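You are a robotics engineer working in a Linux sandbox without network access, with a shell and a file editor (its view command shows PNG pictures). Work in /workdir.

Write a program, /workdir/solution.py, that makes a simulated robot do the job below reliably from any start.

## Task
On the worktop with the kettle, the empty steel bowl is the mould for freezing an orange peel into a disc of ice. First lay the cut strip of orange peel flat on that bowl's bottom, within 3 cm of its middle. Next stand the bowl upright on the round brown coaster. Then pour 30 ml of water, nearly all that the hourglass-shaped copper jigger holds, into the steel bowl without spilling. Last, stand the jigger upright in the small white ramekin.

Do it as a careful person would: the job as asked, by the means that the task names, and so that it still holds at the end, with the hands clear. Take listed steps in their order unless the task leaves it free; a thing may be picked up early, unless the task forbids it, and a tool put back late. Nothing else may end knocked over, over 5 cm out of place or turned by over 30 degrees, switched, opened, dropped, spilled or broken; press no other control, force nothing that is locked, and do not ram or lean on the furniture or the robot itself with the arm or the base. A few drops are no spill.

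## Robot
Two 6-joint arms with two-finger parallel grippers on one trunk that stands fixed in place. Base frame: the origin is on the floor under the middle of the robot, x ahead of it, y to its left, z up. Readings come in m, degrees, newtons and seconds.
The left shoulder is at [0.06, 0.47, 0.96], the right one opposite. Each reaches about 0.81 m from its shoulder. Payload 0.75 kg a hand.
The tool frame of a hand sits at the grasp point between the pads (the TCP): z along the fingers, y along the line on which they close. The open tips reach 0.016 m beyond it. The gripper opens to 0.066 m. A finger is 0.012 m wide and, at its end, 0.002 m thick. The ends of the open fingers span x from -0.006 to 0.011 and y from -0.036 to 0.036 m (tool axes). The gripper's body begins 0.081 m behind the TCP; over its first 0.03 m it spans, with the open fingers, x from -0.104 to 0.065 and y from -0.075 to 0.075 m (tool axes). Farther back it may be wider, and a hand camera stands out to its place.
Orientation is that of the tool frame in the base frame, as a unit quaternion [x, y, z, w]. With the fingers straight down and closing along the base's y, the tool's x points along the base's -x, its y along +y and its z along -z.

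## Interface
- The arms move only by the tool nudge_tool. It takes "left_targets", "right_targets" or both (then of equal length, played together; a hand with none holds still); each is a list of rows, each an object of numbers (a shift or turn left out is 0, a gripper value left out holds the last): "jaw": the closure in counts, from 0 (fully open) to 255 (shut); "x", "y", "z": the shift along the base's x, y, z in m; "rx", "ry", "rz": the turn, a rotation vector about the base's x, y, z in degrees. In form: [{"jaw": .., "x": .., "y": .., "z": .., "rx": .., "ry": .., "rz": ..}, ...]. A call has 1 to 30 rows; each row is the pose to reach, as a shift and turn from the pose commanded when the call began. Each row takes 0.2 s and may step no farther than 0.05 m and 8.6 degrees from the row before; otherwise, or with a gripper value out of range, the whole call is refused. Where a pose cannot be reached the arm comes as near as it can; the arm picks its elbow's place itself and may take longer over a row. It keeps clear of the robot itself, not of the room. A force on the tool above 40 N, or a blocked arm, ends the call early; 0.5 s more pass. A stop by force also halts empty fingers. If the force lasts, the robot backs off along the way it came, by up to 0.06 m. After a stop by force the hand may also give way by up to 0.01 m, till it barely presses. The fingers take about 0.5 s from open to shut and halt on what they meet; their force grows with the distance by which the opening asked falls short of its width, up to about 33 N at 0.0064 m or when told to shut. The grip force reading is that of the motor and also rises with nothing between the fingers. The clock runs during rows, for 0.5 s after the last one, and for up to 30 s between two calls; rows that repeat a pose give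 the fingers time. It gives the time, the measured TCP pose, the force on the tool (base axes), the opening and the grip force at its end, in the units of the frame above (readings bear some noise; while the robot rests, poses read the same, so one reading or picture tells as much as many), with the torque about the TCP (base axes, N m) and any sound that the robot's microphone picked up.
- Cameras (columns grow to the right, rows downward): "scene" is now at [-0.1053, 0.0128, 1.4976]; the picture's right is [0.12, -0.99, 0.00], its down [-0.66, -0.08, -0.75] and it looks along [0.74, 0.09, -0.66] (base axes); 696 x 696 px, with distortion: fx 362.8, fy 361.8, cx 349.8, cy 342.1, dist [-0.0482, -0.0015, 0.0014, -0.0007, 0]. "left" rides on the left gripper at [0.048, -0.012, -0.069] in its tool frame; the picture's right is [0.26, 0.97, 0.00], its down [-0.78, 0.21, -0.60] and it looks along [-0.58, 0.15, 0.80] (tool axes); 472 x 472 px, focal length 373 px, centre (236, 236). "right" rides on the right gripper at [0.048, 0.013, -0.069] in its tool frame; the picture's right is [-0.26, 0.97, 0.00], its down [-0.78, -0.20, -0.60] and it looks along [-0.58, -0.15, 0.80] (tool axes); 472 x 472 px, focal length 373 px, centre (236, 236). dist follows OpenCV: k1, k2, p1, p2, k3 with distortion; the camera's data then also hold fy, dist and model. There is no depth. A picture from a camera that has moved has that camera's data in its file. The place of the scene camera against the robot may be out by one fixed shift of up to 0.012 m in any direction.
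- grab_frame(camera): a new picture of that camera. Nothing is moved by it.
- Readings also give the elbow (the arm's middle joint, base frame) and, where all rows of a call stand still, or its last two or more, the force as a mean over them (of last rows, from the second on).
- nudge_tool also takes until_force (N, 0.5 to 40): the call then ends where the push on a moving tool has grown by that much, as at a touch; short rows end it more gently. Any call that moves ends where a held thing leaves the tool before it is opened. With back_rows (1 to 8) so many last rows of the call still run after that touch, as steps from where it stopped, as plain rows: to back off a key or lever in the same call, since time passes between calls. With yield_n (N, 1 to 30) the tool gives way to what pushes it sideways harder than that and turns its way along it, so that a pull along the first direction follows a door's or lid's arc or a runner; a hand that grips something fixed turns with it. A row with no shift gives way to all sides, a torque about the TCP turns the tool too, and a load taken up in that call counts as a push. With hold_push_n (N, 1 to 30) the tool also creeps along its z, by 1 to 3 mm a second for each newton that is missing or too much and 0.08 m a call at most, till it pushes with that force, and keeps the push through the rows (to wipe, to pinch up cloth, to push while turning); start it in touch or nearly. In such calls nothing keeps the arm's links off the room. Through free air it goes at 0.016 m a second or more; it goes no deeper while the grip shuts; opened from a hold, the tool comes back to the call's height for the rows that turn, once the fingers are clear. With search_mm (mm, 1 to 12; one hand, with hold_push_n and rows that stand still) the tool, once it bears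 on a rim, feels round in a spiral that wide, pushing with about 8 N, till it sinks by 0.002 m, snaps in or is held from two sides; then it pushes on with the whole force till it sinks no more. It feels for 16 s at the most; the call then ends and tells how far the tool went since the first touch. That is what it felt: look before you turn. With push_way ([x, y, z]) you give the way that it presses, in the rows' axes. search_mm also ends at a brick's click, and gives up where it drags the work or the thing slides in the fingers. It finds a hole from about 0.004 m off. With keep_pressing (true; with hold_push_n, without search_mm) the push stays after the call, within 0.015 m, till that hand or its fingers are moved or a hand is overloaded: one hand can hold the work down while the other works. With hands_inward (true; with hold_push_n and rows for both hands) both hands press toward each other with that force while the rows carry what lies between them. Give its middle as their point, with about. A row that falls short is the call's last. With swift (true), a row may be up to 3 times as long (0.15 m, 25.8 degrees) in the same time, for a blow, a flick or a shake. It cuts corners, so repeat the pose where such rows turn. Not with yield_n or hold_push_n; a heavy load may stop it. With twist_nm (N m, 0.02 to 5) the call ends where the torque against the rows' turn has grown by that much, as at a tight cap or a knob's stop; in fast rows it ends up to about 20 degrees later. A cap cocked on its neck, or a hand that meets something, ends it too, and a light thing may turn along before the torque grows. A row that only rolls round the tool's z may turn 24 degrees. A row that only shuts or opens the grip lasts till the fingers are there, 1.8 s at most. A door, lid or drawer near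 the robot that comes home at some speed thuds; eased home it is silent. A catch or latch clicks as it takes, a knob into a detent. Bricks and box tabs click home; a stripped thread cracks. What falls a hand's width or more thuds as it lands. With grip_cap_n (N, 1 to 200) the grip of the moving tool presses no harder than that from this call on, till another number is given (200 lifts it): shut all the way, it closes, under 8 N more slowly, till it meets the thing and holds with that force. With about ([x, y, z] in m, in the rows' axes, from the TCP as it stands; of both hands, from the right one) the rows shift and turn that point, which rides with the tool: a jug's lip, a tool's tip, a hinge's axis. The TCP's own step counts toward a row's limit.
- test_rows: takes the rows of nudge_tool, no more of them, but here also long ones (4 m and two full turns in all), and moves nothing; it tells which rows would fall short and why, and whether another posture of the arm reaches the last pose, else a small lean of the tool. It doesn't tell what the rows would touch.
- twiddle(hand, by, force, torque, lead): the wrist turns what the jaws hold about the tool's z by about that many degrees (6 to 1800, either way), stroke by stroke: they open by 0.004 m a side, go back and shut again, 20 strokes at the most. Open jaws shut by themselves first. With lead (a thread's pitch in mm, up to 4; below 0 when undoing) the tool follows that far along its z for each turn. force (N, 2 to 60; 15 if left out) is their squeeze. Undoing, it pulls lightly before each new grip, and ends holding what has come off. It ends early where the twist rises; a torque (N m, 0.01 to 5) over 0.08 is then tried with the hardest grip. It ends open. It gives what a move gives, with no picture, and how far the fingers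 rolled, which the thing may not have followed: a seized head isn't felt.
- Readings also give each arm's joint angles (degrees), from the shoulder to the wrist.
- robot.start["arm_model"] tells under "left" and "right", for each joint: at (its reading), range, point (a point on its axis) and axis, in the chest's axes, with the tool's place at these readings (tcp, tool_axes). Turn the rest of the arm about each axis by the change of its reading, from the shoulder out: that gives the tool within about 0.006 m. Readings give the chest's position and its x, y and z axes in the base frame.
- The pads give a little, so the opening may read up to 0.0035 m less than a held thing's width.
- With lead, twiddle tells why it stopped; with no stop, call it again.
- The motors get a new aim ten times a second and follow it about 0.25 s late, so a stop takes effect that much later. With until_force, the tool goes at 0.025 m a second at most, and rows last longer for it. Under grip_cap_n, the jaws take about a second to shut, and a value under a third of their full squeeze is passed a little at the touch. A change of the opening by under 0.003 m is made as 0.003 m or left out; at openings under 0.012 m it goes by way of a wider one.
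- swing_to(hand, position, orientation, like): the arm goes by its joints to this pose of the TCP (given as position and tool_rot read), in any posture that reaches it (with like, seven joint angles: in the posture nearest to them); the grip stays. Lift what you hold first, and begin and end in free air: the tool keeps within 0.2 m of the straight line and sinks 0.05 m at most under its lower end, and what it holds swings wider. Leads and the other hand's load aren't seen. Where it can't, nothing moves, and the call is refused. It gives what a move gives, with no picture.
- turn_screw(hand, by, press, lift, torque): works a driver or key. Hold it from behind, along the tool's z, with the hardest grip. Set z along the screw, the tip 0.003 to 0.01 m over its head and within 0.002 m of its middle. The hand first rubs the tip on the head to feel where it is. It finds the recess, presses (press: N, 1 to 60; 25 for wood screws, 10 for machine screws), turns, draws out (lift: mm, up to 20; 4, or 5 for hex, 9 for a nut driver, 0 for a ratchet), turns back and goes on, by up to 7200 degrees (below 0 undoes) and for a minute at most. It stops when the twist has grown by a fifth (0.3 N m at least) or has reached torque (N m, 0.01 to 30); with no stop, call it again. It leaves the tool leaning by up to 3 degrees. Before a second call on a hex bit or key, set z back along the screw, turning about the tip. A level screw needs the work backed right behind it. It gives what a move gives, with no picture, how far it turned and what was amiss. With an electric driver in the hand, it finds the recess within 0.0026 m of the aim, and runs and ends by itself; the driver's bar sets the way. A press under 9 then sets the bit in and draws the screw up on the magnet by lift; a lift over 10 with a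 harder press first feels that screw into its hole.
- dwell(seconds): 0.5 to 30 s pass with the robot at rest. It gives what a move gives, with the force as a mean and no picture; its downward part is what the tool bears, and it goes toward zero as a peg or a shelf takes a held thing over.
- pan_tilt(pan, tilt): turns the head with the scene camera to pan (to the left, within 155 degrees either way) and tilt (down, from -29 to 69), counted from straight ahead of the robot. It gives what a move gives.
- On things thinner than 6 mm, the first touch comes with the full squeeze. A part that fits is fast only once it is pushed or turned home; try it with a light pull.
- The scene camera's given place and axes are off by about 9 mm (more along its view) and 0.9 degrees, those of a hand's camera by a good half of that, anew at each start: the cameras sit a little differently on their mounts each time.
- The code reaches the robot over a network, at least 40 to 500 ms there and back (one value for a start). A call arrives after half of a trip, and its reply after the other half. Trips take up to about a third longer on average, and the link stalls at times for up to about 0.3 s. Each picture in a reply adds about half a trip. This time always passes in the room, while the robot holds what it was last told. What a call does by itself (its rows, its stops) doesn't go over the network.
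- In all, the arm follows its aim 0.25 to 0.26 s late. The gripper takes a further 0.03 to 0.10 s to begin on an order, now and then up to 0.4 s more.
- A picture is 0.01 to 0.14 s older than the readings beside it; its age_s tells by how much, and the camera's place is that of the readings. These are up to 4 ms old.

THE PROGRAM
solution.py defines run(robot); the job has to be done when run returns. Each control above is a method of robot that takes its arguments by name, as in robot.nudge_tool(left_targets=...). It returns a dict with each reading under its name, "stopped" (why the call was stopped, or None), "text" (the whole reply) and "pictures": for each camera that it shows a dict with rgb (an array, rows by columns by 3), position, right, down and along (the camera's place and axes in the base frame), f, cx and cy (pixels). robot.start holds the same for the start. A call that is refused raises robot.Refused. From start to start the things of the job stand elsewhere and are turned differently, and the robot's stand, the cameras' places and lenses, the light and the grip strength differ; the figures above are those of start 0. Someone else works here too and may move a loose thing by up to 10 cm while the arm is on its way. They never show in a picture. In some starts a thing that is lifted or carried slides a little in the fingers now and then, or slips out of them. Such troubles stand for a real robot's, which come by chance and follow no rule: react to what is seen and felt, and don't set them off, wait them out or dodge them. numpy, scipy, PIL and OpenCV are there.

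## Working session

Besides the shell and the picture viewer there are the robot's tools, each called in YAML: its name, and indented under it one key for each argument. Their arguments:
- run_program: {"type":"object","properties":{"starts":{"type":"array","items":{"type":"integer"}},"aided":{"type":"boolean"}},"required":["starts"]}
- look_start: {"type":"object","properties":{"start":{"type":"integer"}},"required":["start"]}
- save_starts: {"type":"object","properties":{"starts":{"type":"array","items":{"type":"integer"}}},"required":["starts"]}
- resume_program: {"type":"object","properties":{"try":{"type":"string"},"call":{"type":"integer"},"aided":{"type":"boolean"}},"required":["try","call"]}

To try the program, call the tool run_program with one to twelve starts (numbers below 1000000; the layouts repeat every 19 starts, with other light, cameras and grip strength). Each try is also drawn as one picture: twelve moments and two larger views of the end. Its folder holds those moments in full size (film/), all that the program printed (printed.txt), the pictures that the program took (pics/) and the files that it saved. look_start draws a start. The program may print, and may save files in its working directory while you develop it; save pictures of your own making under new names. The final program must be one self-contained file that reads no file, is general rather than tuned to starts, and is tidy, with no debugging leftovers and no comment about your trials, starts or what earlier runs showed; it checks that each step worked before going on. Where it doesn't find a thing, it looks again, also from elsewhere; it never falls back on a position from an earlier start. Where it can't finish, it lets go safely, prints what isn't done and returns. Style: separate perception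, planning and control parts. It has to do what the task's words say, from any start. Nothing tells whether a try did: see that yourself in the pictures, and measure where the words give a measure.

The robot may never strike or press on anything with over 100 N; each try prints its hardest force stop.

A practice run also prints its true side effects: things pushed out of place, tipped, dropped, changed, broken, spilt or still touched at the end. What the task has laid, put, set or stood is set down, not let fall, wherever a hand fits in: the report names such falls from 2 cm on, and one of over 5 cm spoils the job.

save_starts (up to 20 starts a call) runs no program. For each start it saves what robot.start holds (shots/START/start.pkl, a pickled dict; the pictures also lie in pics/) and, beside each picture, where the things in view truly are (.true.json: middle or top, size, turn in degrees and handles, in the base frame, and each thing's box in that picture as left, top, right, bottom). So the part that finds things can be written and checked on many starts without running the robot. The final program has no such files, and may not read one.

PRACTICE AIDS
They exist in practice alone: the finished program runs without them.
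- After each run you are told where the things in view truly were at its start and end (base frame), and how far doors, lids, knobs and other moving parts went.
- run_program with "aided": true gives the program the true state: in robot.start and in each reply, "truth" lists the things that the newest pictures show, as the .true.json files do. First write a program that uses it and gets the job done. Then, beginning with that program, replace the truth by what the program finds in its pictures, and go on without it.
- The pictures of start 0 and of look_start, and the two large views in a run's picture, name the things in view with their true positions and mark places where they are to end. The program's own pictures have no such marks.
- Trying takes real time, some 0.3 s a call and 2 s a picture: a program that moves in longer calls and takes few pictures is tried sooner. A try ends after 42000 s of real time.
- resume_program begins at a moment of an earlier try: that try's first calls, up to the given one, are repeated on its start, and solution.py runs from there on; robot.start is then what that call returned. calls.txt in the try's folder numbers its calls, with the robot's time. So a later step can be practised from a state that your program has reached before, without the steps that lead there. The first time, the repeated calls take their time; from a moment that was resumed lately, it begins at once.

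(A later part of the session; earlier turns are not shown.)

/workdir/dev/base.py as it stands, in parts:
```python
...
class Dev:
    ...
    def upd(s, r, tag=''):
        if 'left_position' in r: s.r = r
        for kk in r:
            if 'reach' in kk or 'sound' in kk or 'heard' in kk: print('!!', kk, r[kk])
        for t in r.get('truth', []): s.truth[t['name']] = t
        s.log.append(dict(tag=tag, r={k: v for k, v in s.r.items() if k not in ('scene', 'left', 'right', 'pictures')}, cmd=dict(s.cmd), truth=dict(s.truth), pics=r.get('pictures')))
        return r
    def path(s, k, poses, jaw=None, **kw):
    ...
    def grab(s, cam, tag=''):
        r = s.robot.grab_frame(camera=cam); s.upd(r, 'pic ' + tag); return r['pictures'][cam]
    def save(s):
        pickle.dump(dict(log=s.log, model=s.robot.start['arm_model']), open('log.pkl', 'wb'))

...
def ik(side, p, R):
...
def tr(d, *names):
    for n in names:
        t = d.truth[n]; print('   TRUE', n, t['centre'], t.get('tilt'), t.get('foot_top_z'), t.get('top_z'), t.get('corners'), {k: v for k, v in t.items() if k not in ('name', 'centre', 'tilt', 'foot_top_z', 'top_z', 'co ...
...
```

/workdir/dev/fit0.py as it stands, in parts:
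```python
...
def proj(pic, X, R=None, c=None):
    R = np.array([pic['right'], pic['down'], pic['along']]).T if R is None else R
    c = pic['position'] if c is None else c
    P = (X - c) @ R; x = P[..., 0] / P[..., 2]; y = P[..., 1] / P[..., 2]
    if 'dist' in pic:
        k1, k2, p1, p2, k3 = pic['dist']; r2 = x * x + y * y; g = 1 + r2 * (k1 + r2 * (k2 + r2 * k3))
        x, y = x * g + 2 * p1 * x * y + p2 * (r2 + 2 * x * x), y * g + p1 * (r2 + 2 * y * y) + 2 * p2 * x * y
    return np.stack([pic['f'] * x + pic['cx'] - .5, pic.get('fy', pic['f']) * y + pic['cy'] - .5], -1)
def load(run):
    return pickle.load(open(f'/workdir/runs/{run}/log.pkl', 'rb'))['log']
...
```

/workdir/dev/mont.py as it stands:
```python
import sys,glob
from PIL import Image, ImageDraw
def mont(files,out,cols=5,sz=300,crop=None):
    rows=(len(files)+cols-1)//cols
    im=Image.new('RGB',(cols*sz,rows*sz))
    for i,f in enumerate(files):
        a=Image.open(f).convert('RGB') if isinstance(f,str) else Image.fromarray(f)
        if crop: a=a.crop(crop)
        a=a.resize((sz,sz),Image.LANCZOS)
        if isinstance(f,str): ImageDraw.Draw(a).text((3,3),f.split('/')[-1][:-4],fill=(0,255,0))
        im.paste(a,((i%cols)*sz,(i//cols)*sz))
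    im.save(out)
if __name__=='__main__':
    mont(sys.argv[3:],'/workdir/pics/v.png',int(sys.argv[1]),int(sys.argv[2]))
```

run_program:
  starts: [12,15,18,9]
  aided: true

```text
start 12: the program ran to its end; ended at 39 s after 20 calls; force stops 0; side effects: jigger tipped; spilled 35 ml or g; jigger is still touched; something was spilt; picture: runs/006_start12/film.png
truly, at the start (base frame, m): orange peel middle [0.38, 0.13, 0.914]; steel cube bowl middle [0.509, 0.331, 0.938], turned 123.0 degrees; coaster middle [0.45, 0.088, 0.913], turned 53.0 degrees; tall copper jigger middle [0.367, -0.17, 0.971], turned -31.0 degrees; ramekin middle [0.573, -0.107, 0.933], turned 0.0 degrees; kettle switch middle [0.549, -0.453, 0.948], turned to 0.0 degrees (shut 0.0, open 14.0); kettle lid middle [0.623, -0.371, 1.125], turned to -0.0 degrees (shut 0.0, open 82.0); kettle middle [0.632, -0.398, 1.024], turned -70.0 degrees; kettle base middle [0.621, -0.368, 0.921], turned -70.0 degrees
truly, at the end (base frame, m): orange peel middle [0.38, 0.13, 0.914]; steel cube bowl middle [0.509, 0.331, 0.938], turned 123.0 degrees; coaster middle [0.45, 0.088, 0.913], turned 53.0 degrees; tall copper jigger middle [0.36, -0.153, 1.076], turned 47.0 degrees; ramekin middle [0.573, -0.107, 0.933], turned 0.0 degrees; kettle lid middle [0.623, -0.371, 1.125], turned to -0.0 degrees (shut 0.0, open 82.0); kettle middle [0.632, -0.398, 1.024], turned -70.0 degrees; kettle base middle [0.621, -0.368, 0.921], turned -70.0 degrees; kettle switch middle [0.549, -0.453, 0.948], turned to 0.0 degrees (shut 0.0, open 14.0); orange middle [0.711, 0.003, 0.953]; orange middle [0.756, -0.061, 0.953]; white fruit bowl middle [0.757, -0.015, 0.934], turned -90.0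 degrees
truly, parts that move: kettle switch turns from 0 (shut) to 14 (open) degrees: 0 at the start, 0 to 0 on the way, 0 at the end; kettle lid turns from 0 (shut) to 82 (open) degrees: -0 at the start, -0 to -0 on the way, -0 at the end; top sink run drawer slides from 0 (shut) to 475 (open) mm: 0 at the start, 0 to 0 on the way, 0 at the end
 right t 17.6 p [ 0.311  -0.1941  0.9959] err mm [ 1.2 -0.6  3. ] deg [ 0.3 -0.6 -0. ] q [67.4, -14.2, 0.0, 140.5, -90.1, 39.0, 114.8] F [-1.2, 2.8, 6.0] w 0.066 0.1
 right t 21.5 p [ 0.3673 -0.169   0.9599] err mm [-3.1 -3.4 -2.8] deg [-0.8 -0.2 -0.2] q [58.4, -0.4, 0.0, 133.9, -106.0, 32.8, 127.8] F [-8.8, -7.7, 1.4] w 0.066 0.2
 right t 24.5 p [ 0.3682 -0.1679  0.96  ] err mm [-2.2 -2.3 -2.7] deg [-0.3 -0.1 -0.2] q [58.2, -0.2, 0.0, 133.7, -106.5, 32.5, 128.5] F [-5.0, -3.6, 1.2] w 0.0224 32.6
   TRUE tall copper jigger [0.365, -0.163, 0.971] 3 [0.909, 1.034] None None {}
 right t 27.6 p [ 0.369  -0.1652  1.0543] err mm [ -1.4   0.4 -18.4] deg [-1.9  1.   0.1] q [58.2, -10.6, 0.0, 122.6, -69.2, 33.1, 84.7] F [0.8, -0.9, -11.0] w 0.0224 33.0
   TRUE tall copper jigger [0.366, -0.164, 1.065] 6 [1.002, 1.128] None None {}
 right t 36.3 p [ 0.3698 -0.1641  1.0724] err mm [-0.6  1.5 -0.3] deg [0.1 1.  0.8] q [70.8, 9.7, 0.0, 120.3, -104.1, 82.2, 29.1] F [1.7, 3.0, 5.6] w 0.0221 33.1
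   TRUE tall copper jigger [0.36, -0.153, 1.076] 107 [1.029, 1.123] None None {}

start 15: the program ran to its end; ended at 46 s after 20 calls; force stops 0; side effects: jigger tipped; spilled 35 ml or g; jigger is still touched; something was spilt; picture: runs/006_start15/film.png
truly, at the start (base frame, m): orange peel middle [0.43, 0.13, 0.914]; steel cube bowl middle [0.546, 0.331, 0.938], turned -73.0 degrees; coaster middle [0.523, 0.038, 0.913], turned 90.0 degrees; tall copper jigger middle [0.409, -0.111, 0.971], turned 159.0 degrees; ramekin middle [0.623, -0.135, 0.933], turned 158.0 degrees; kettle switch middle [0.599, -0.453, 0.948], turned to 0.0 degrees (shut 0.0, open 14.0); kettle lid middle [0.673, -0.371, 1.125], turned to -0.0 degrees (shut 0.0, open 82.0); kettle middle [0.682, -0.398, 1.024], turned -70.0 degrees
truly, at the end (base frame, m): orange peel middle [0.43, 0.13, 0.914]; steel cube bowl middle [0.546, 0.331, 0.938], turned -73.0 degrees; coaster middle [0.523, 0.038, 0.913], turned 90.0 degrees; tall copper jigger middle [0.409, -0.115, 1.066], turned -146.0 degrees; ramekin middle [0.623, -0.135, 0.933], turned 158.0 degrees; kettle lid middle [0.673, -0.371, 1.125], turned to -0.0 degrees (shut 0.0, open 82.0); orange middle [0.761, 0.003, 0.953]; kettle base middle [0.671, -0.368, 0.921], turned -70.0 degrees; kettle middle [0.682, -0.398, 1.024], turned -70.0 degrees; kettle switch middle [0.599, -0.453, 0.948], turned to 0.0 degrees (shut 0.0, open 14.0); orange middle [0.806, -0.061, 0.953]; top sink run drawer middle [0.574, 0.155, 0.787], slid to 0.0 (shut 0.0, open 0.475); white fruit bowl middle [0.807, -0.015, 0.934], turned -90.0 degrees
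truly, parts that move: kettle switch turns from 0 (shut) to 14 (open) degrees: 0 at the start, 0 to 0 on the way, 0 at the end; kettle lid turns from 0 (shut) to 82 (open) degrees: -0 at the start, -0 to -0 on the way, -0 at the end; top sink run drawer slides from 0 (shut) to 475 (open) mm: 0 at the start, 0 to 0 on the way, 0 at the end
 right t 21.3 p [ 0.3529 -0.1371  0.9958] err mm [ 0.4 -1.1  2.9] deg [ 0.4 -0.4 -0.2] q [63.5, -2.2, 0.0, 127.6, -91.8, 34.6, 113.5] F [1.1, 2.7, 5.5] w 0.066 0.1
 right t 26.1 p [ 0.4093 -0.1101  0.9607] err mm [-3.2 -2.  -3.5] deg [-0.6 -0.1 -0.2] q [57.0, 10.4, 0.0, 118.9, -102.1, 29.8, 121.0] F [-8.9, -9.8, 0.8] w 0.066 0.1
 right t 30.2 p [ 0.4115 -0.1091  0.9615] err mm [-1.  -1.  -2.7] deg [-0.7 -0.2  0.1] q [56.6, 10.5, 0.0, 118.6, -102.7, 29.2, 121.0] F [-3.3, -3.9, 1.6] w 0.0213 32.9
   TRUE tall copper jigger [0.413, -0.124, 0.972] 4 [0.909, 1.034] None None {}
 right t 33.7 p [ 0.4116 -0.1081  1.051 ] err mm [ -0.9  -0.  -23.2] deg [-2.2  1.4  0.1] q [56.6, 2.1, 0.0, 108.8, -66.5, 31.2, 80.0] F [0.8, -0.5, -9.7] w 0.0213 33.0
   TRUE tall copper jigger [0.412, -0.121, 1.06] 4 [0.998, 1.122] None None {}
 right t 43.2 p [ 0.4119 -0.1062  1.0727] err mm [-0.6  1.9 -1.5] deg [0.2 1.1 0.4] q [67.7, 19.4, 0.0, 104.9, -105.9, 77.2, 24.4] F [1.7, 2.5, 4.4] w 0.0213 32.7
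   TRUE tall copper jigger [0.409, -0.115, 1.066] 99 [1.025, 1.107] None None {}

start 18: the program ran to its end; ended at 37 s after 20 calls; force stops 0; side effects: jigger tipped; spilled 35 ml or g; jigger is still touched; something was spilt; picture: runs/006_start18/film.png
truly, at the start (base frame, m): orange peel middle [0.38, 0.13, 0.914]; steel cube bowl middle [0.4, 0.333, 0.938], turned 30.0 degrees; coaster middle [0.463, 0.067, 0.913], turned -161.0 degrees; tall copper jigger middle [0.368, -0.111, 0.971], turned -44.0 degrees; ramekin middle [0.57, -0.161, 0.933], turned -89.0 degrees; kettle switch middle [0.549, -0.453, 0.948], turned to 0.0 degrees (shut 0.0, open 14.0); kettle lid middle [0.623, -0.371, 1.125], turned to -0.0 degrees (shut 0.0, open 82.0); kettle middle [0.632, -0.398, 1.024], turned -70.0 degrees; kettle base middle [0.621, -0.368, 0.921], turned -70.0 degrees
truly, at the end (base frame, m): orange peel middle [0.38, 0.13, 0.914]; steel cube bowl middle [0.4, 0.333, 0.938], turned 30.0 degrees; coaster middle [0.463, 0.067, 0.913], turned -161.0 degrees; tall copper jigger middle [0.357, -0.083, 1.073], turned 67.0 degrees; ramekin middle [0.57, -0.161, 0.933], turned -89.0 degrees; orange middle [0.711, 0.003, 0.953]; kettle lid middle [0.623, -0.371, 1.125], turned to -0.0 degrees (shut 0.0, open 82.0); kettle base middle [0.621, -0.368, 0.921], turned -70.0 degrees; kettle middle [0.632, -0.398, 1.024], turned -70.0 degrees; top sink run drawer middle [0.524, 0.155, 0.787], slid to 0.0 (shut 0.0, open 0.475); orange middle [0.756, -0.061, 0.953]; kettle switch middle [0.549, -0.453, 0.948], turned to 0.0 degrees (shut 0.0, open 14.0); white fruit bowl middle [0.757, -0.015, 0.934], turned -90.0 degrees
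truly, parts that move: kettle switch turns from 0 (shut) to 14 (open) degrees: 0 at the start, 0 to 0 on the way, 0 at the end; kettle lid turns from 0 (shut) to 82 (open) degrees: -0 at the start, -0 to -0 on the way, -0 at the end; top sink run drawer slides from 0 (shut) to 475 (open) mm: 0 at the start, 0 to 0 on the way, 0 at the end; second sink run drawer slides from 0 (shut) to 475 (open) mm: 0 at the start, 0 to 0 on the way, 0 at the end
 right t 16.9 p [ 0.3125 -0.1406  0.9982] err mm [-0.6 -1.2  5.3] deg [ 0.5 -0.5 -0.3] q [69.2, -7.0, 0.0, 132.8, -91.1, 36.5, 114.0] F [0.4, 0.7, 7.5] w 0.066 0.1
 right t 20.1 p [ 0.3673 -0.1111  0.9595] err mm [-3.7 -3.4 -2.1] deg [-0.5 -0.1  0. ] q [61.5, 6.1, 0.0, 125.2, -104.3, 30.7, 124.5] F [-9.2, -11.0, 2.8] w 0.066 0.0
 right t 22.9 p [ 0.3683 -0.1113  0.9593] err mm [-2.7 -3.6 -2.3] deg [-0.4  0.  -0.2] q [61.4, 6.3, 0.0, 125.1, -104.1, 30.7, 124.5] F [-4.3, -9.8, 1.2] w 0.0242 21.6
   TRUE tall copper jigger [0.36, -0.098, 0.971] 1 [0.91, 1.032] None None {}
 right t 26.0 p [ 0.3699 -0.1068  1.0498] err mm [ -1.1   0.9 -21.8] deg [-2.4  1.1 -0.1] q [61.5, -2.4, 0.0, 114.4, -67.9, 32.3, 82.5] F [1.8, 0.9, -10.5] w 0.0242 22.6
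   TRUE tall copper jigger [0.364, -0.095, 1.065] 3 [1.003, 1.126] None None {}
 right t 34.2 p [ 0.3697 -0.1073  1.0714] err mm [-1.3  0.4 -0.2] deg [0.1 0.9 0.7] q [72.9, 15.6, 0.0, 111.7, -105.8, 79.6, 27.1] F [1.4, 2.4, 5.2] w 0.0242 22.1
   TRUE tall copper jigger [0.357, -0.083, 1.073] 105 [1.029, 1.116] None None {}

start 9: the program crashed; ended at 4 s after 2 calls; force stops 0; side effects: none; picture: runs/006_start9/film.png
truly, at the start (base frame, m): orange peel middle [0.33, 0.18, 0.914]; steel cube bowl middle [0.564, 0.301, 0.938], turned 140.0 degrees; coaster middle [0.512, 0.097, 0.913], turned -95.0 degrees; tall copper jigger middle [0.354, -0.038, 0.971], turned -125.0 degrees; ramekin middle [0.484, -0.104, 0.933], turned 88.0 degrees; kettle switch middle [0.499, -0.403, 0.948], turned to 0.0 degrees (shut 0.0, open 14.0); kettle lid middle [0.573, -0.321, 1.125], turned to -0.0 degrees (shut 0.0, open 82.0); kettle middle [0.582, -0.348, 1.024], turned -70.0 degrees; kettle base middle [0.571, -0.318, 0.921], turned -70.0 degrees
truly, at the end (base frame, m): orange peel middle [0.33, 0.18, 0.914]; steel cube bowl middle [0.564, 0.301, 0.938], turned 140.0 degrees; coaster middle [0.512, 0.097, 0.913], turned -95.0 degrees; tall copper jigger middle [0.354, -0.038, 0.971], turned -125.0 degrees; ramekin middle [0.484, -0.104, 0.933], turned 88.0 degrees; kettle switch middle [0.499, -0.403, 0.948], turned to 0.0 degrees (shut 0.0, open 14.0); kettle lid middle [0.573, -0.321, 1.125], turned to -0.0 degrees (shut 0.0, open 82.0); kettle middle [0.582, -0.348, 1.024], turned -70.0 degrees; kettle base middle [0.571, -0.318, 0.921], turned -70.0 degrees
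truly, parts that move: kettle switch turns from 0 (shut) to 14 (open) degrees: 0 at the start, 0 to 0 on the way, 0 at the end; kettle lid turns from 0 (shut) to 82 (open) degrees: -0 at the start, -0 to -0 on the way, -0 at the end
Traceback (most recent call last):
  File "solution.py", line 108, in run
    jmove(d, k, p, R); d.grab(k); j = C(J)
    ~~~~~^^^^^^^^^^^^
  File "solution.py", line 93, in jmove
    n = int(np.ceil(max(np.abs(q1 - q0).max() / 4, 1)))
                               ~~~^~~~
TypeError: unsupported operand type(s) for -: 'NoneType' and 'float'
```

```bash
cd /workdir/dev && tail -5 ../runs/006_start12/calls.txt; cat > e5.py <<'E'
def run(robot):
    d = Dev(robot); k = 'right'; J = 'tall copper jigger'
    p, R = d.cmd[k]; ax = R[:, 2] * [1, 1, 0]; ax /= np.linalg.norm(ax)
    s = -1 if ik(k, p, R)[5] > 0 else 1
    a = 0
    def tilt(b):
        nonlocal a
        d.path(k, [(p, Rot.from_rotvec(ax * s * x, degrees=True).as_matrix() @ R) for x in np.linspace(a, b, int(abs(b - a) / 2) + 2)[1:]]); a = b
    tilt(TILT - 8); d.grab('scene')
    tilt(a + TILT - d.truth[J]['tilt']); tr(d, J)
    d.upd(robot.dwell(seconds=3)); d.grab('scene'); tr(d, J)
    tilt(0)
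TILT = 66
E
cat base.py e5.py > ../solution.py
```

```text
16 27.6 s nudge_tool
17 27.8 s grab_frame
18 34.6 s nudge_tool
19 36.3 s nudge_tool
20 38.9 s dwell
```

resume_program:
  try: "006_start12"
  call: 16
  aided: true

```text
start 12: the program ran to its end; ended at 48 s after 7 calls; force stops 0; side effects: spilled 20 ml or g; jigger is still touched; something was spilt; picture: runs/007_start12/film.png
truly, at the start (base frame, m): orange peel middle [0.38, 0.13, 0.914]; steel cube bowl middle [0.509, 0.331, 0.938], turned 123.0 degrees; coaster middle [0.45, 0.088, 0.913], turned 53.0 degrees; tall copper jigger middle [0.367, -0.17, 0.971], turned -31.0 degrees; ramekin middle [0.573, -0.107, 0.933], turned 0.0 degrees; kettle switch middle [0.549, -0.453, 0.948], turned to 0.0 degrees (shut 0.0, open 14.0); kettle lid middle [0.623, -0.371, 1.125], turned to -0.0 degrees (shut 0.0, open 82.0); kettle middle [0.632, -0.398, 1.024], turned -70.0 degrees; kettle base middle [0.621, -0.368, 0.921], turned -70.0 degrees
truly, at the end (base frame, m): orange peel middle [0.38, 0.13, 0.914]; steel cube bowl middle [0.509, 0.331, 0.938], turned 123.0 degrees; coaster middle [0.45, 0.088, 0.913], turned 53.0 degrees; tall copper jigger middle [0.368, -0.161, 1.073], turned -34.0 degrees; ramekin middle [0.573, -0.107, 0.933], turned 0.0 degrees; kettle lid middle [0.623, -0.371, 1.125], turned to -0.0 degrees (shut 0.0, open 82.0); kettle middle [0.632, -0.398, 1.024], turned -70.0 degrees; kettle base middle [0.621, -0.368, 0.921], turned -70.0 degrees; kettle switch middle [0.549, -0.453, 0.948], turned to 0.0 degrees (shut 0.0, open 14.0); orange middle [0.711, 0.003, 0.953]; orange middle [0.756, -0.061, 0.953]; white fruit bowl middle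 [0.757, -0.015, 0.934], turned -90.0 degrees; top sink run drawer middle [0.524, 0.155, 0.787], slid to 0.0 (shut 0.0, open 0.475)
truly, parts that move: kettle switch turns from 0 (shut) to 14 (open) degrees: 0 at the start, 0 to 0 on the way, 0 at the end; kettle lid turns from 0 (shut) to 82 (open) degrees: -0 at the start, -0 to -0 on the way, -0 at the end; top sink run drawer slides from 0 (shut) to 475 (open) mm: 0 at the start, 0 to 0 on the way, 0 at the end
   TRUE tall copper jigger [0.362, -0.158, 1.078] 66 [1.025, 1.131] None None {}
   TRUE tall copper jigger [0.362, -0.158, 1.079] 66 [1.026, 1.132] None None {}
```

```bash
cd /workdir/dev && sed -i 's/^TILT = .*/TILT = 74/' e5.py && cat base.py e5.py > ../solution.py
```

```text
(no output)
```

resume_program:
  try: "006_start12"
  call: 16
  aided: true

```text
start 12: the program ran to its end; ended at 50 s after 8 calls; force stops 0; side effects: spilled 29 ml or g; jigger is still touched; something was spilt; picture: runs/008_start12/film.png
truly, at the start (base frame, m): orange peel middle [0.38, 0.13, 0.914]; steel cube bowl middle [0.509, 0.331, 0.938], turned 123.0 degrees; coaster middle [0.45, 0.088, 0.913], turned 53.0 degrees; tall copper jigger middle [0.367, -0.17, 0.971], turned -31.0 degrees; ramekin middle [0.573, -0.107, 0.933], turned 0.0 degrees; kettle switch middle [0.549, -0.453, 0.948], turned to 0.0 degrees (shut 0.0, open 14.0); kettle lid middle [0.623, -0.371, 1.125], turned to -0.0 degrees (shut 0.0, open 82.0); kettle middle [0.632, -0.398, 1.024], turned -70.0 degrees; kettle base middle [0.621, -0.368, 0.921], turned -70.0 degrees
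truly, at the end (base frame, m): orange peel middle [0.38, 0.13, 0.914]; steel cube bowl middle [0.509, 0.331, 0.938], turned 123.0 degrees; coaster middle [0.45, 0.088, 0.913], turned 53.0 degrees; tall copper jigger middle [0.368, -0.162, 1.073], turned -34.0 degrees; ramekin middle [0.573, -0.107, 0.933], turned 0.0 degrees; kettle lid middle [0.623, -0.371, 1.125], turned to -0.0 degrees (shut 0.0, open 82.0); kettle middle [0.632, -0.398, 1.024], turned -70.0 degrees; kettle base middle [0.621, -0.368, 0.921], turned -70.0 degrees; kettle switch middle [0.549, -0.453, 0.948], turned to 0.0 degrees (shut 0.0, open 14.0); orange middle [0.711, 0.003, 0.953]; orange middle [0.756, -0.061, 0.953]; white fruit bowl middle [0.757, -0.015, 0.934], turned -90.0 degrees; top sink run drawer middle [0.524, 0.155, 0.787], slid to 0.0 (shut 0.0, open 0.475)
truly, parts that move: kettle switch turns from 0 (shut) to 14 (open) degrees: 0 at the start, 0 to 0 on the way, 0 at the end; kettle lid turns from 0 (shut) to 82 (open) degrees: -0 at the start, -0 to -0 on the way, -0 at the end; top sink run drawer slides from 0 (shut) to 475 (open) mm: 0 at the start, 0 to 0 on the way, 0 at the end
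   TRUE tall copper jigger [0.362, -0.157, 1.079] 73 [1.032, 1.126] None None {}
   TRUE tall copper jigger [0.362, -0.157, 1.079] 74 [1.032, 1.126] None None {}
```

```bash
cd /workdir/dev && sed -i 's/^TILT = .*/TILT = 79/' e5.py && cat base.py e5.py > ../solution.py
```

```text
(no output)
```

resume_program:
  try: "006_start12"
  call: 16
  aided: true

```text
start 12: the program ran to its end; ended at 51 s after 8 calls; force stops 0; side effects: spilled 34 ml or g; jigger is still touched; something was spilt; picture: runs/009_start12/film.png
truly, at the start (base frame, m): orange peel middle [0.38, 0.13, 0.914]; steel cube bowl middle [0.509, 0.331, 0.938], turned 123.0 degrees; coaster middle [0.45, 0.088, 0.913], turned 53.0 degrees; tall copper jigger middle [0.367, -0.17, 0.971], turned -31.0 degrees; ramekin middle [0.573, -0.107, 0.933], turned 0.0 degrees; kettle switch middle [0.549, -0.453, 0.948], turned to 0.0 degrees (shut 0.0, open 14.0); kettle lid middle [0.623, -0.371, 1.125], turned to -0.0 degrees (shut 0.0, open 82.0); kettle middle [0.632, -0.398, 1.024], turned -70.0 degrees; kettle base middle [0.621, -0.368, 0.921], turned -70.0 degrees
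truly, at the end (base frame, m): orange peel middle [0.38, 0.13, 0.914]; steel cube bowl middle [0.509, 0.331, 0.938], turned 123.0 degrees; coaster middle [0.45, 0.088, 0.913], turned 53.0 degrees; tall copper jigger middle [0.368, -0.162, 1.073], turned -34.0 degrees; ramekin middle [0.573, -0.107, 0.933], turned 0.0 degrees; kettle lid middle [0.623, -0.371, 1.125], turned to -0.0 degrees (shut 0.0, open 82.0); kettle middle [0.632, -0.398, 1.024], turned -70.0 degrees; kettle base middle [0.621, -0.368, 0.921], turned -70.0 degrees; kettle switch middle [0.549, -0.453, 0.948], turned to 0.0 degrees (shut 0.0, open 14.0); orange middle [0.711, 0.003, 0.953]; orange middle [0.756, -0.061, 0.953]; white fruit bowl middle [0.757, -0.015, 0.934], turned -90.0 degrees; top sink run drawer middle [0.524, 0.155, 0.787], slid to 0.0 (shut 0.0, open 0.475)
truly, parts that move: kettle switch turns from 0 (shut) to 14 (open) degrees: 0 at the start, 0 to 0 on the way, 0 at the end; kettle lid turns from 0 (shut) to 82 (open) degrees: -0 at the start, -0 to -0 on the way, -0 at the end; top sink run drawer slides from 0 (shut) to 475 (open) mm: 0 at the start, 0 to 0 on the way, 0 at the end
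   TRUE tall copper jigger [0.362, -0.156, 1.08] 79 [1.039, 1.122] None None {}
   TRUE tall copper jigger [0.362, -0.156, 1.079] 80 [1.038, 1.121] None None {}
```

```bash
cd /workdir; python3 -c "
import sys; sys.path.insert(0,'dev')
from fit0 import *
from mont import mont
out=[]
for run in ['006_start12','006_start15','006_start18']:
    L=[l for l in load(run) if l['pics']]
    for i,l in enumerate(L):
        pic=l['pics']['right']; im=pic['rgb']
        if i<2:
            u=proj(pic,np.r_[l['truth']['tall copper jigger']['centre'][:2],1.025]).astype(int)
            im=np.pad(im,((130,130),(130,130),(0,0)))[u[1]:u[1]+260,u[0]:u[0]+260]
        out.append(im)
mont(out,'pics/v.png',4,380)
"
```

```text
(no output)
```

View /workdir/pics/v.png

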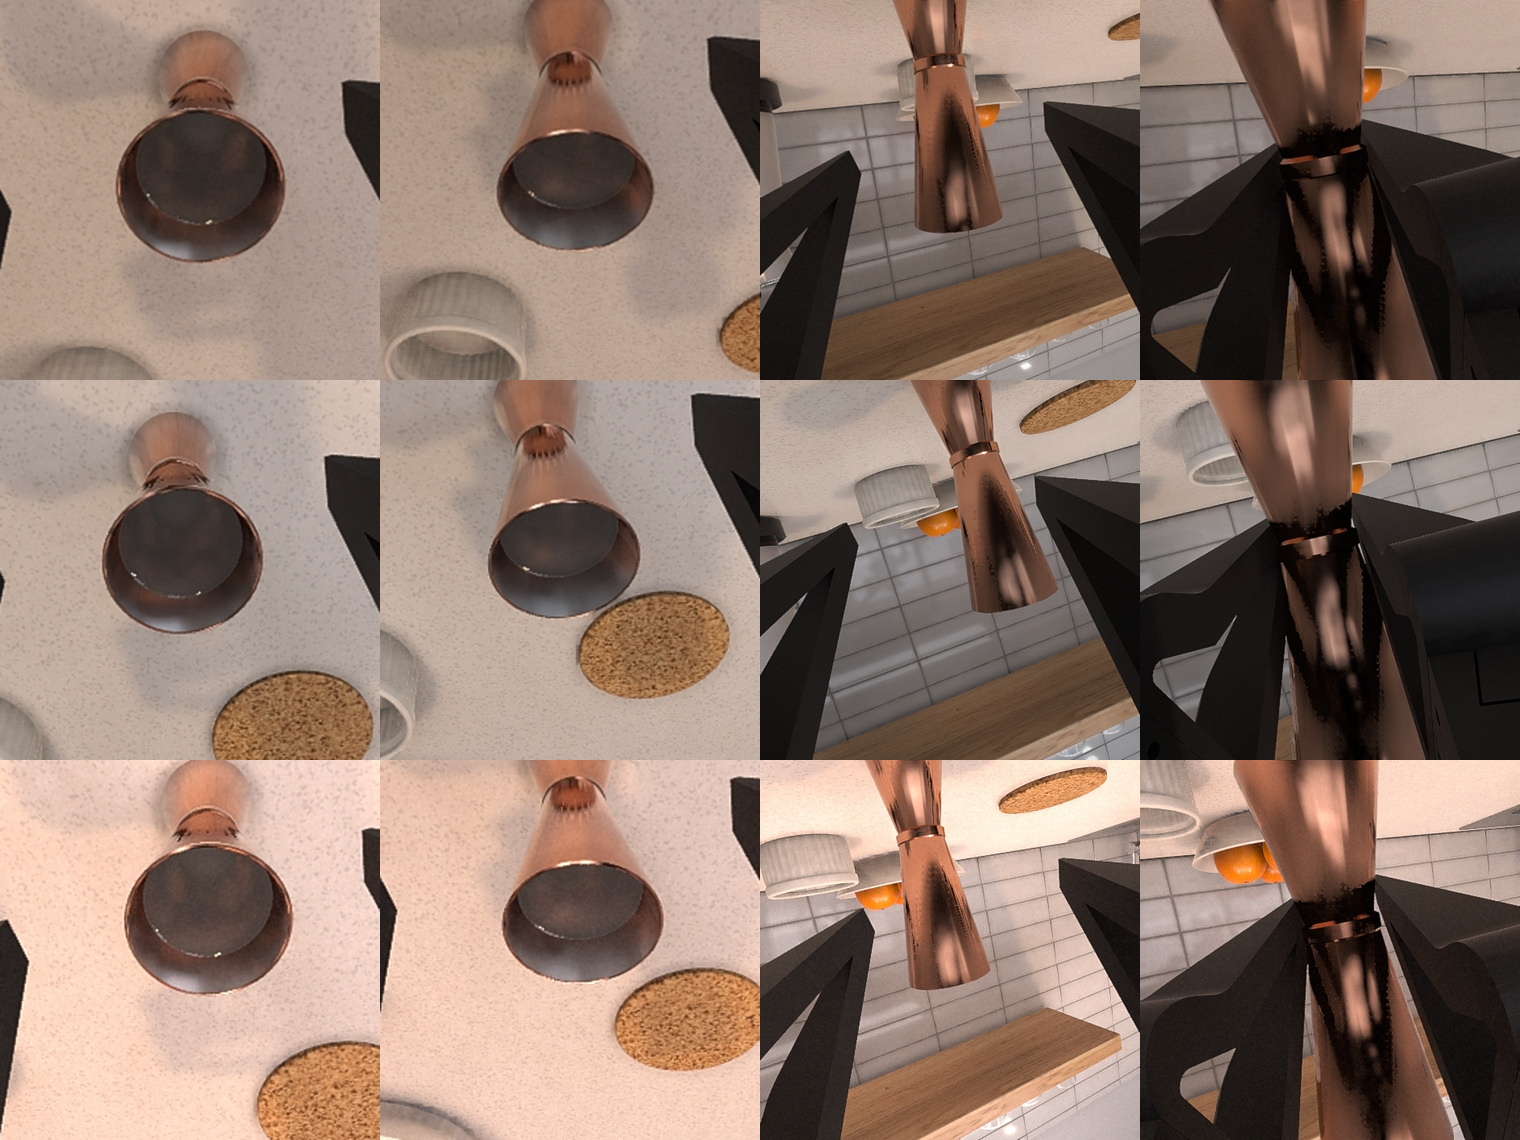

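```bash
cd /workdir/dev; cat > col.py <<'E'
import numpy as np, cv2, json, pickle
from PIL import Image
def feats(rgb):
    im=cv2.GaussianBlur(rgb.astype(np.float32),(0,0),1.0)+6
    lg=np.log(im); lum=lg.mean(2); a=lg[...,0]-lg[...,1]; b=lg[...,1]-lg[...,2]
    m=(lum>np.percentile(lum,70))&(np.hypot(a,b)<0.35)
    w=[np.median(x[m]) for x in (lum,a,b)]
    return lum-w[0],a-w[1],b-w[2],w
S={}
for s in range(19):
  for cam in ('scene','left','right'):
    rgb=np.array(Image.open(f'../shots/{s}/pics/000_{cam}.png').convert('RGB'))
    l,a,b,w=feats(rgb)
    for t in json.load(open(f'../shots/{s}/pics/000_{cam}.true.json'))['things']:
        x0,y0,x1,y1=t['box']; sl=np.s_[max(y0,0):y1,max(x0,0):x1]
        L,A,B=l[sl].ravel(),a[sl].ravel(),b[sl].ravel()
        if len(L)<200: continue
        c=np.hypot(A,B); m=(c>0.6*np.percentile(c,90))&(L>-1.3)
        if t['name'] in('ramekin',): m=L>-1.3
        if m.sum()>30: S.setdefault((t['name'],cam=='scene'),[]).append([np.median(L[m]),np.median(A[m]),np.median(B[m])])
for k,v in sorted(S.items()):
    if 'kettle' in k[0] or 'drawer' in k[0] or 'bowl' in k[0]: continue
    v=np.array(v); print(k,len(v),'lum',np.percentile(v[:,0],[0,50,100]).round(2),'a',np.percentile(v[:,1],[0,15,50,85,100]).round(2),'b',np.percentile(v[:,2],[0,15,50,85,100]).round(2))
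E
python3 col.py; cd ..; python3 -c "
from PIL import Image, ImageDraw
im=Image.new('RGB',(1416,944))
for i,f in enumerate(['runs/003_start12/pics/014_left.png','runs/005_start12/pics/040_left.png','runs/005_start12/pics/027_left.png','runs/003_start12/pics/051_right.png','runs/004_start12/pics/100_left.png','runs/005_start12/pics/116_right.png']):
    a=Image.open(f).convert('RGB').point(lambda v:int(255*(v/255)**.5)); d=ImageDraw.Draw(a)
    for x in range(0,472,50):
        for y in range(0,472,50): d.ellipse((x-1,y-1,x+1,y+1),fill=(0,255,0))
    im.paste(a,((i%3)*472,(i//3)*472))
im.save('pics/v.png')"
```

```text
Traceback (most recent call last):
  File "/workdir/dev/col.py", line 15, in <module>
    x0,y0,x1,y1=t['box']; sl=np.s_[max(y0,0):y1,max(x0,0):x1]
                ~^^^^^^^
KeyError: 'box'
```

View /workdir/pics/v.png

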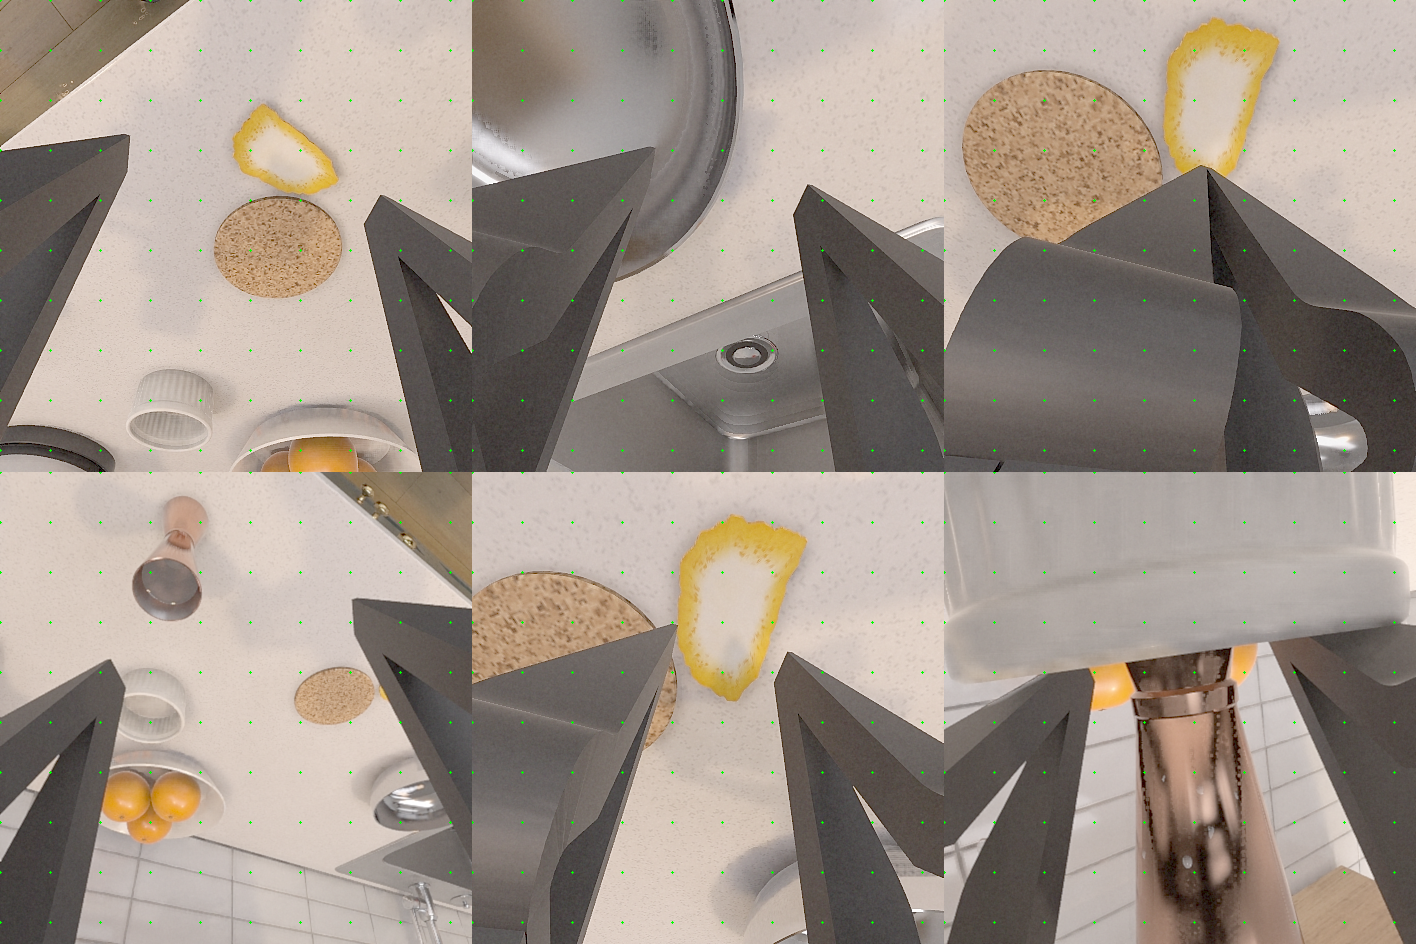

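```bash
cd /workdir/dev; sed -i "s/        x0,y0,x1,y1=t\['box'\]/        if 'box' not in t: continue\n        x0,y0,x1,y1=t['box']/" col.py; python3 col.py; cat > fing.py <<'E'
import numpy as np, cv2, pickle
from scipy.spatial.transform import Rotation as Rot
res={}
for s in range(19):
  d=pickle.load(open(f'../shots/{s}/start.pkl','rb'))
  for k in ('left','right'):
    pic=d['pictures'][k]; g=cv2.GaussianBlur(pic['rgb'].mean(2),(0,0),.8)
    R=Rot.from_quat(d[k+'_tool_rot']).as_matrix(); c=R.T@(pic['position']-d[k+'_position']); A=R.T@np.array([pic['right'],pic['down'],pic['along']]).T
    if s<2: print(k,c.round(4),A.round(3).tolist(),pic['f'])
    for sg in (-1,1):
        P=(np.array([0.006,sg*0.033,0.016])-c)@A; u=P[:2]/P[2]*pic['f']+235.5
        x0,y0=int(u[0])-70,int(u[1])-45
        w=g[y0:y0+150,x0:x0+140]
        if np.median(w[:15,50:90])<100: continue
        m=(w<0.5*np.median(w[:15,50:90])+10).astype(np.uint8); m=cv2.morphologyEx(m,cv2.MORPH_OPEN,np.ones((2,2)))
        cs=max(cv2.findContours(m,cv2.RETR_EXTERNAL,cv2.CHAIN_APPROX_NONE)[0],key=cv2.contourArea)
        ap=cv2.approxPolyDP(cs,2.0,True)[:,0]
        ap=[p for p in ap if 2<p[0]<137 and 2<p[1]<147]
        out=[]
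        for p in sorted(ap,key=lambda p:p[1])[:2]:
            ray=A@np.r_[(p+[x0,y0]-236)/pic['f'],1]; X=c+ray*(0.016-c[2])/ray[2]; out.append(X[:2])
        if len(out)==2: res.setdefault((k,sg),[]).append(np.ravel(out))
for k,v in res.items(): print(k,len(v),np.median(v,0).round(4),np.std(v,0).round(4))
E
python3 fing.py
```

```text
('coaster', False) 22 lum [-0.64 -0.5  -0.41] a [0.2  0.22 0.23 0.24 0.25] b [0.29 0.31 0.34 0.37 0.39]
('coaster', True) 19 lum [-0.51 -0.44 -0.33] a [0.22 0.25 0.26 0.27 0.3 ] b [0.34 0.36 0.38 0.4  0.41]
('orange peel', False) 21 lum [-0.68 -0.52 -0.41] a [0.19 0.2  0.21 0.22 0.22] b [0.93 0.96 1.04 1.09 1.11]
('orange peel', True) 19 lum [-0.4 -0.3 -0.2] a [0.04 0.17 0.18 0.19 0.21] b [0.51 0.57 0.62 0.68 0.71]
('ramekin', False) 4 lum [-0.28 -0.23 -0.21] a [0.   0.   0.01 0.01 0.01] b [0.01 0.01 0.02 0.02 0.02]
('ramekin', True) 19 lum [-0.21 -0.15 -0.07] a [0.01 0.02 0.03 0.03 0.04] b [0.02 0.03 0.04 0.04 0.04]
('tall copper jigger', False) 3 lum [-0.55 -0.51 -0.5 ] a [0.27 0.28 0.31 0.31 0.31] b [0.17 0.17 0.19 0.2  0.21]
('tall copper jigger', True) 19 lum [-0.49 -0.41 -0.31] a [0.29 0.29 0.31 0.32 0.34] b [0.19 0.2  0.21 0.22 0.23]
left [ 0.0467 -0.0125 -0.0687] [[0.254, -0.777, -0.576], [0.967, 0.204, 0.152], [-0.001, -0.596, 0.803]] 373.3
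right [ 0.0472  0.0138 -0.0689] [[-0.256, -0.777, -0.575], [0.967, -0.205, -0.154], [0.001, -0.595, 0.803]] 373.3
left [ 0.0475 -0.0135 -0.0689] [[0.255, -0.777, -0.576], [0.967, 0.204, 0.152], [-0.001, -0.596, 0.803]] 373.3
right [ 0.0465  0.0125 -0.069 ] [[-0.257, -0.776, -0.576], [0.966, -0.206, -0.154], [0.001, -0.596, 0.803]] 373.3
('left', -1) 18 [ 0.0073 -0.0334  0.0013 -0.0324] [0.0028 0.0035 0.0036 0.0048]
('left', 1) 19 [0.0088 0.0328 0.0056 0.0329] [0.0038 0.0067 0.0052 0.0061]
('right', -1) 16 [ 0.0087 -0.033   0.0047 -0.0369] [0.0074 0.0088 0.0086 0.0085]
('right', 1) 19 [0.01   0.033  0.0017 0.0319] [0.0033 0.0037 0.0044 0.0043]
```

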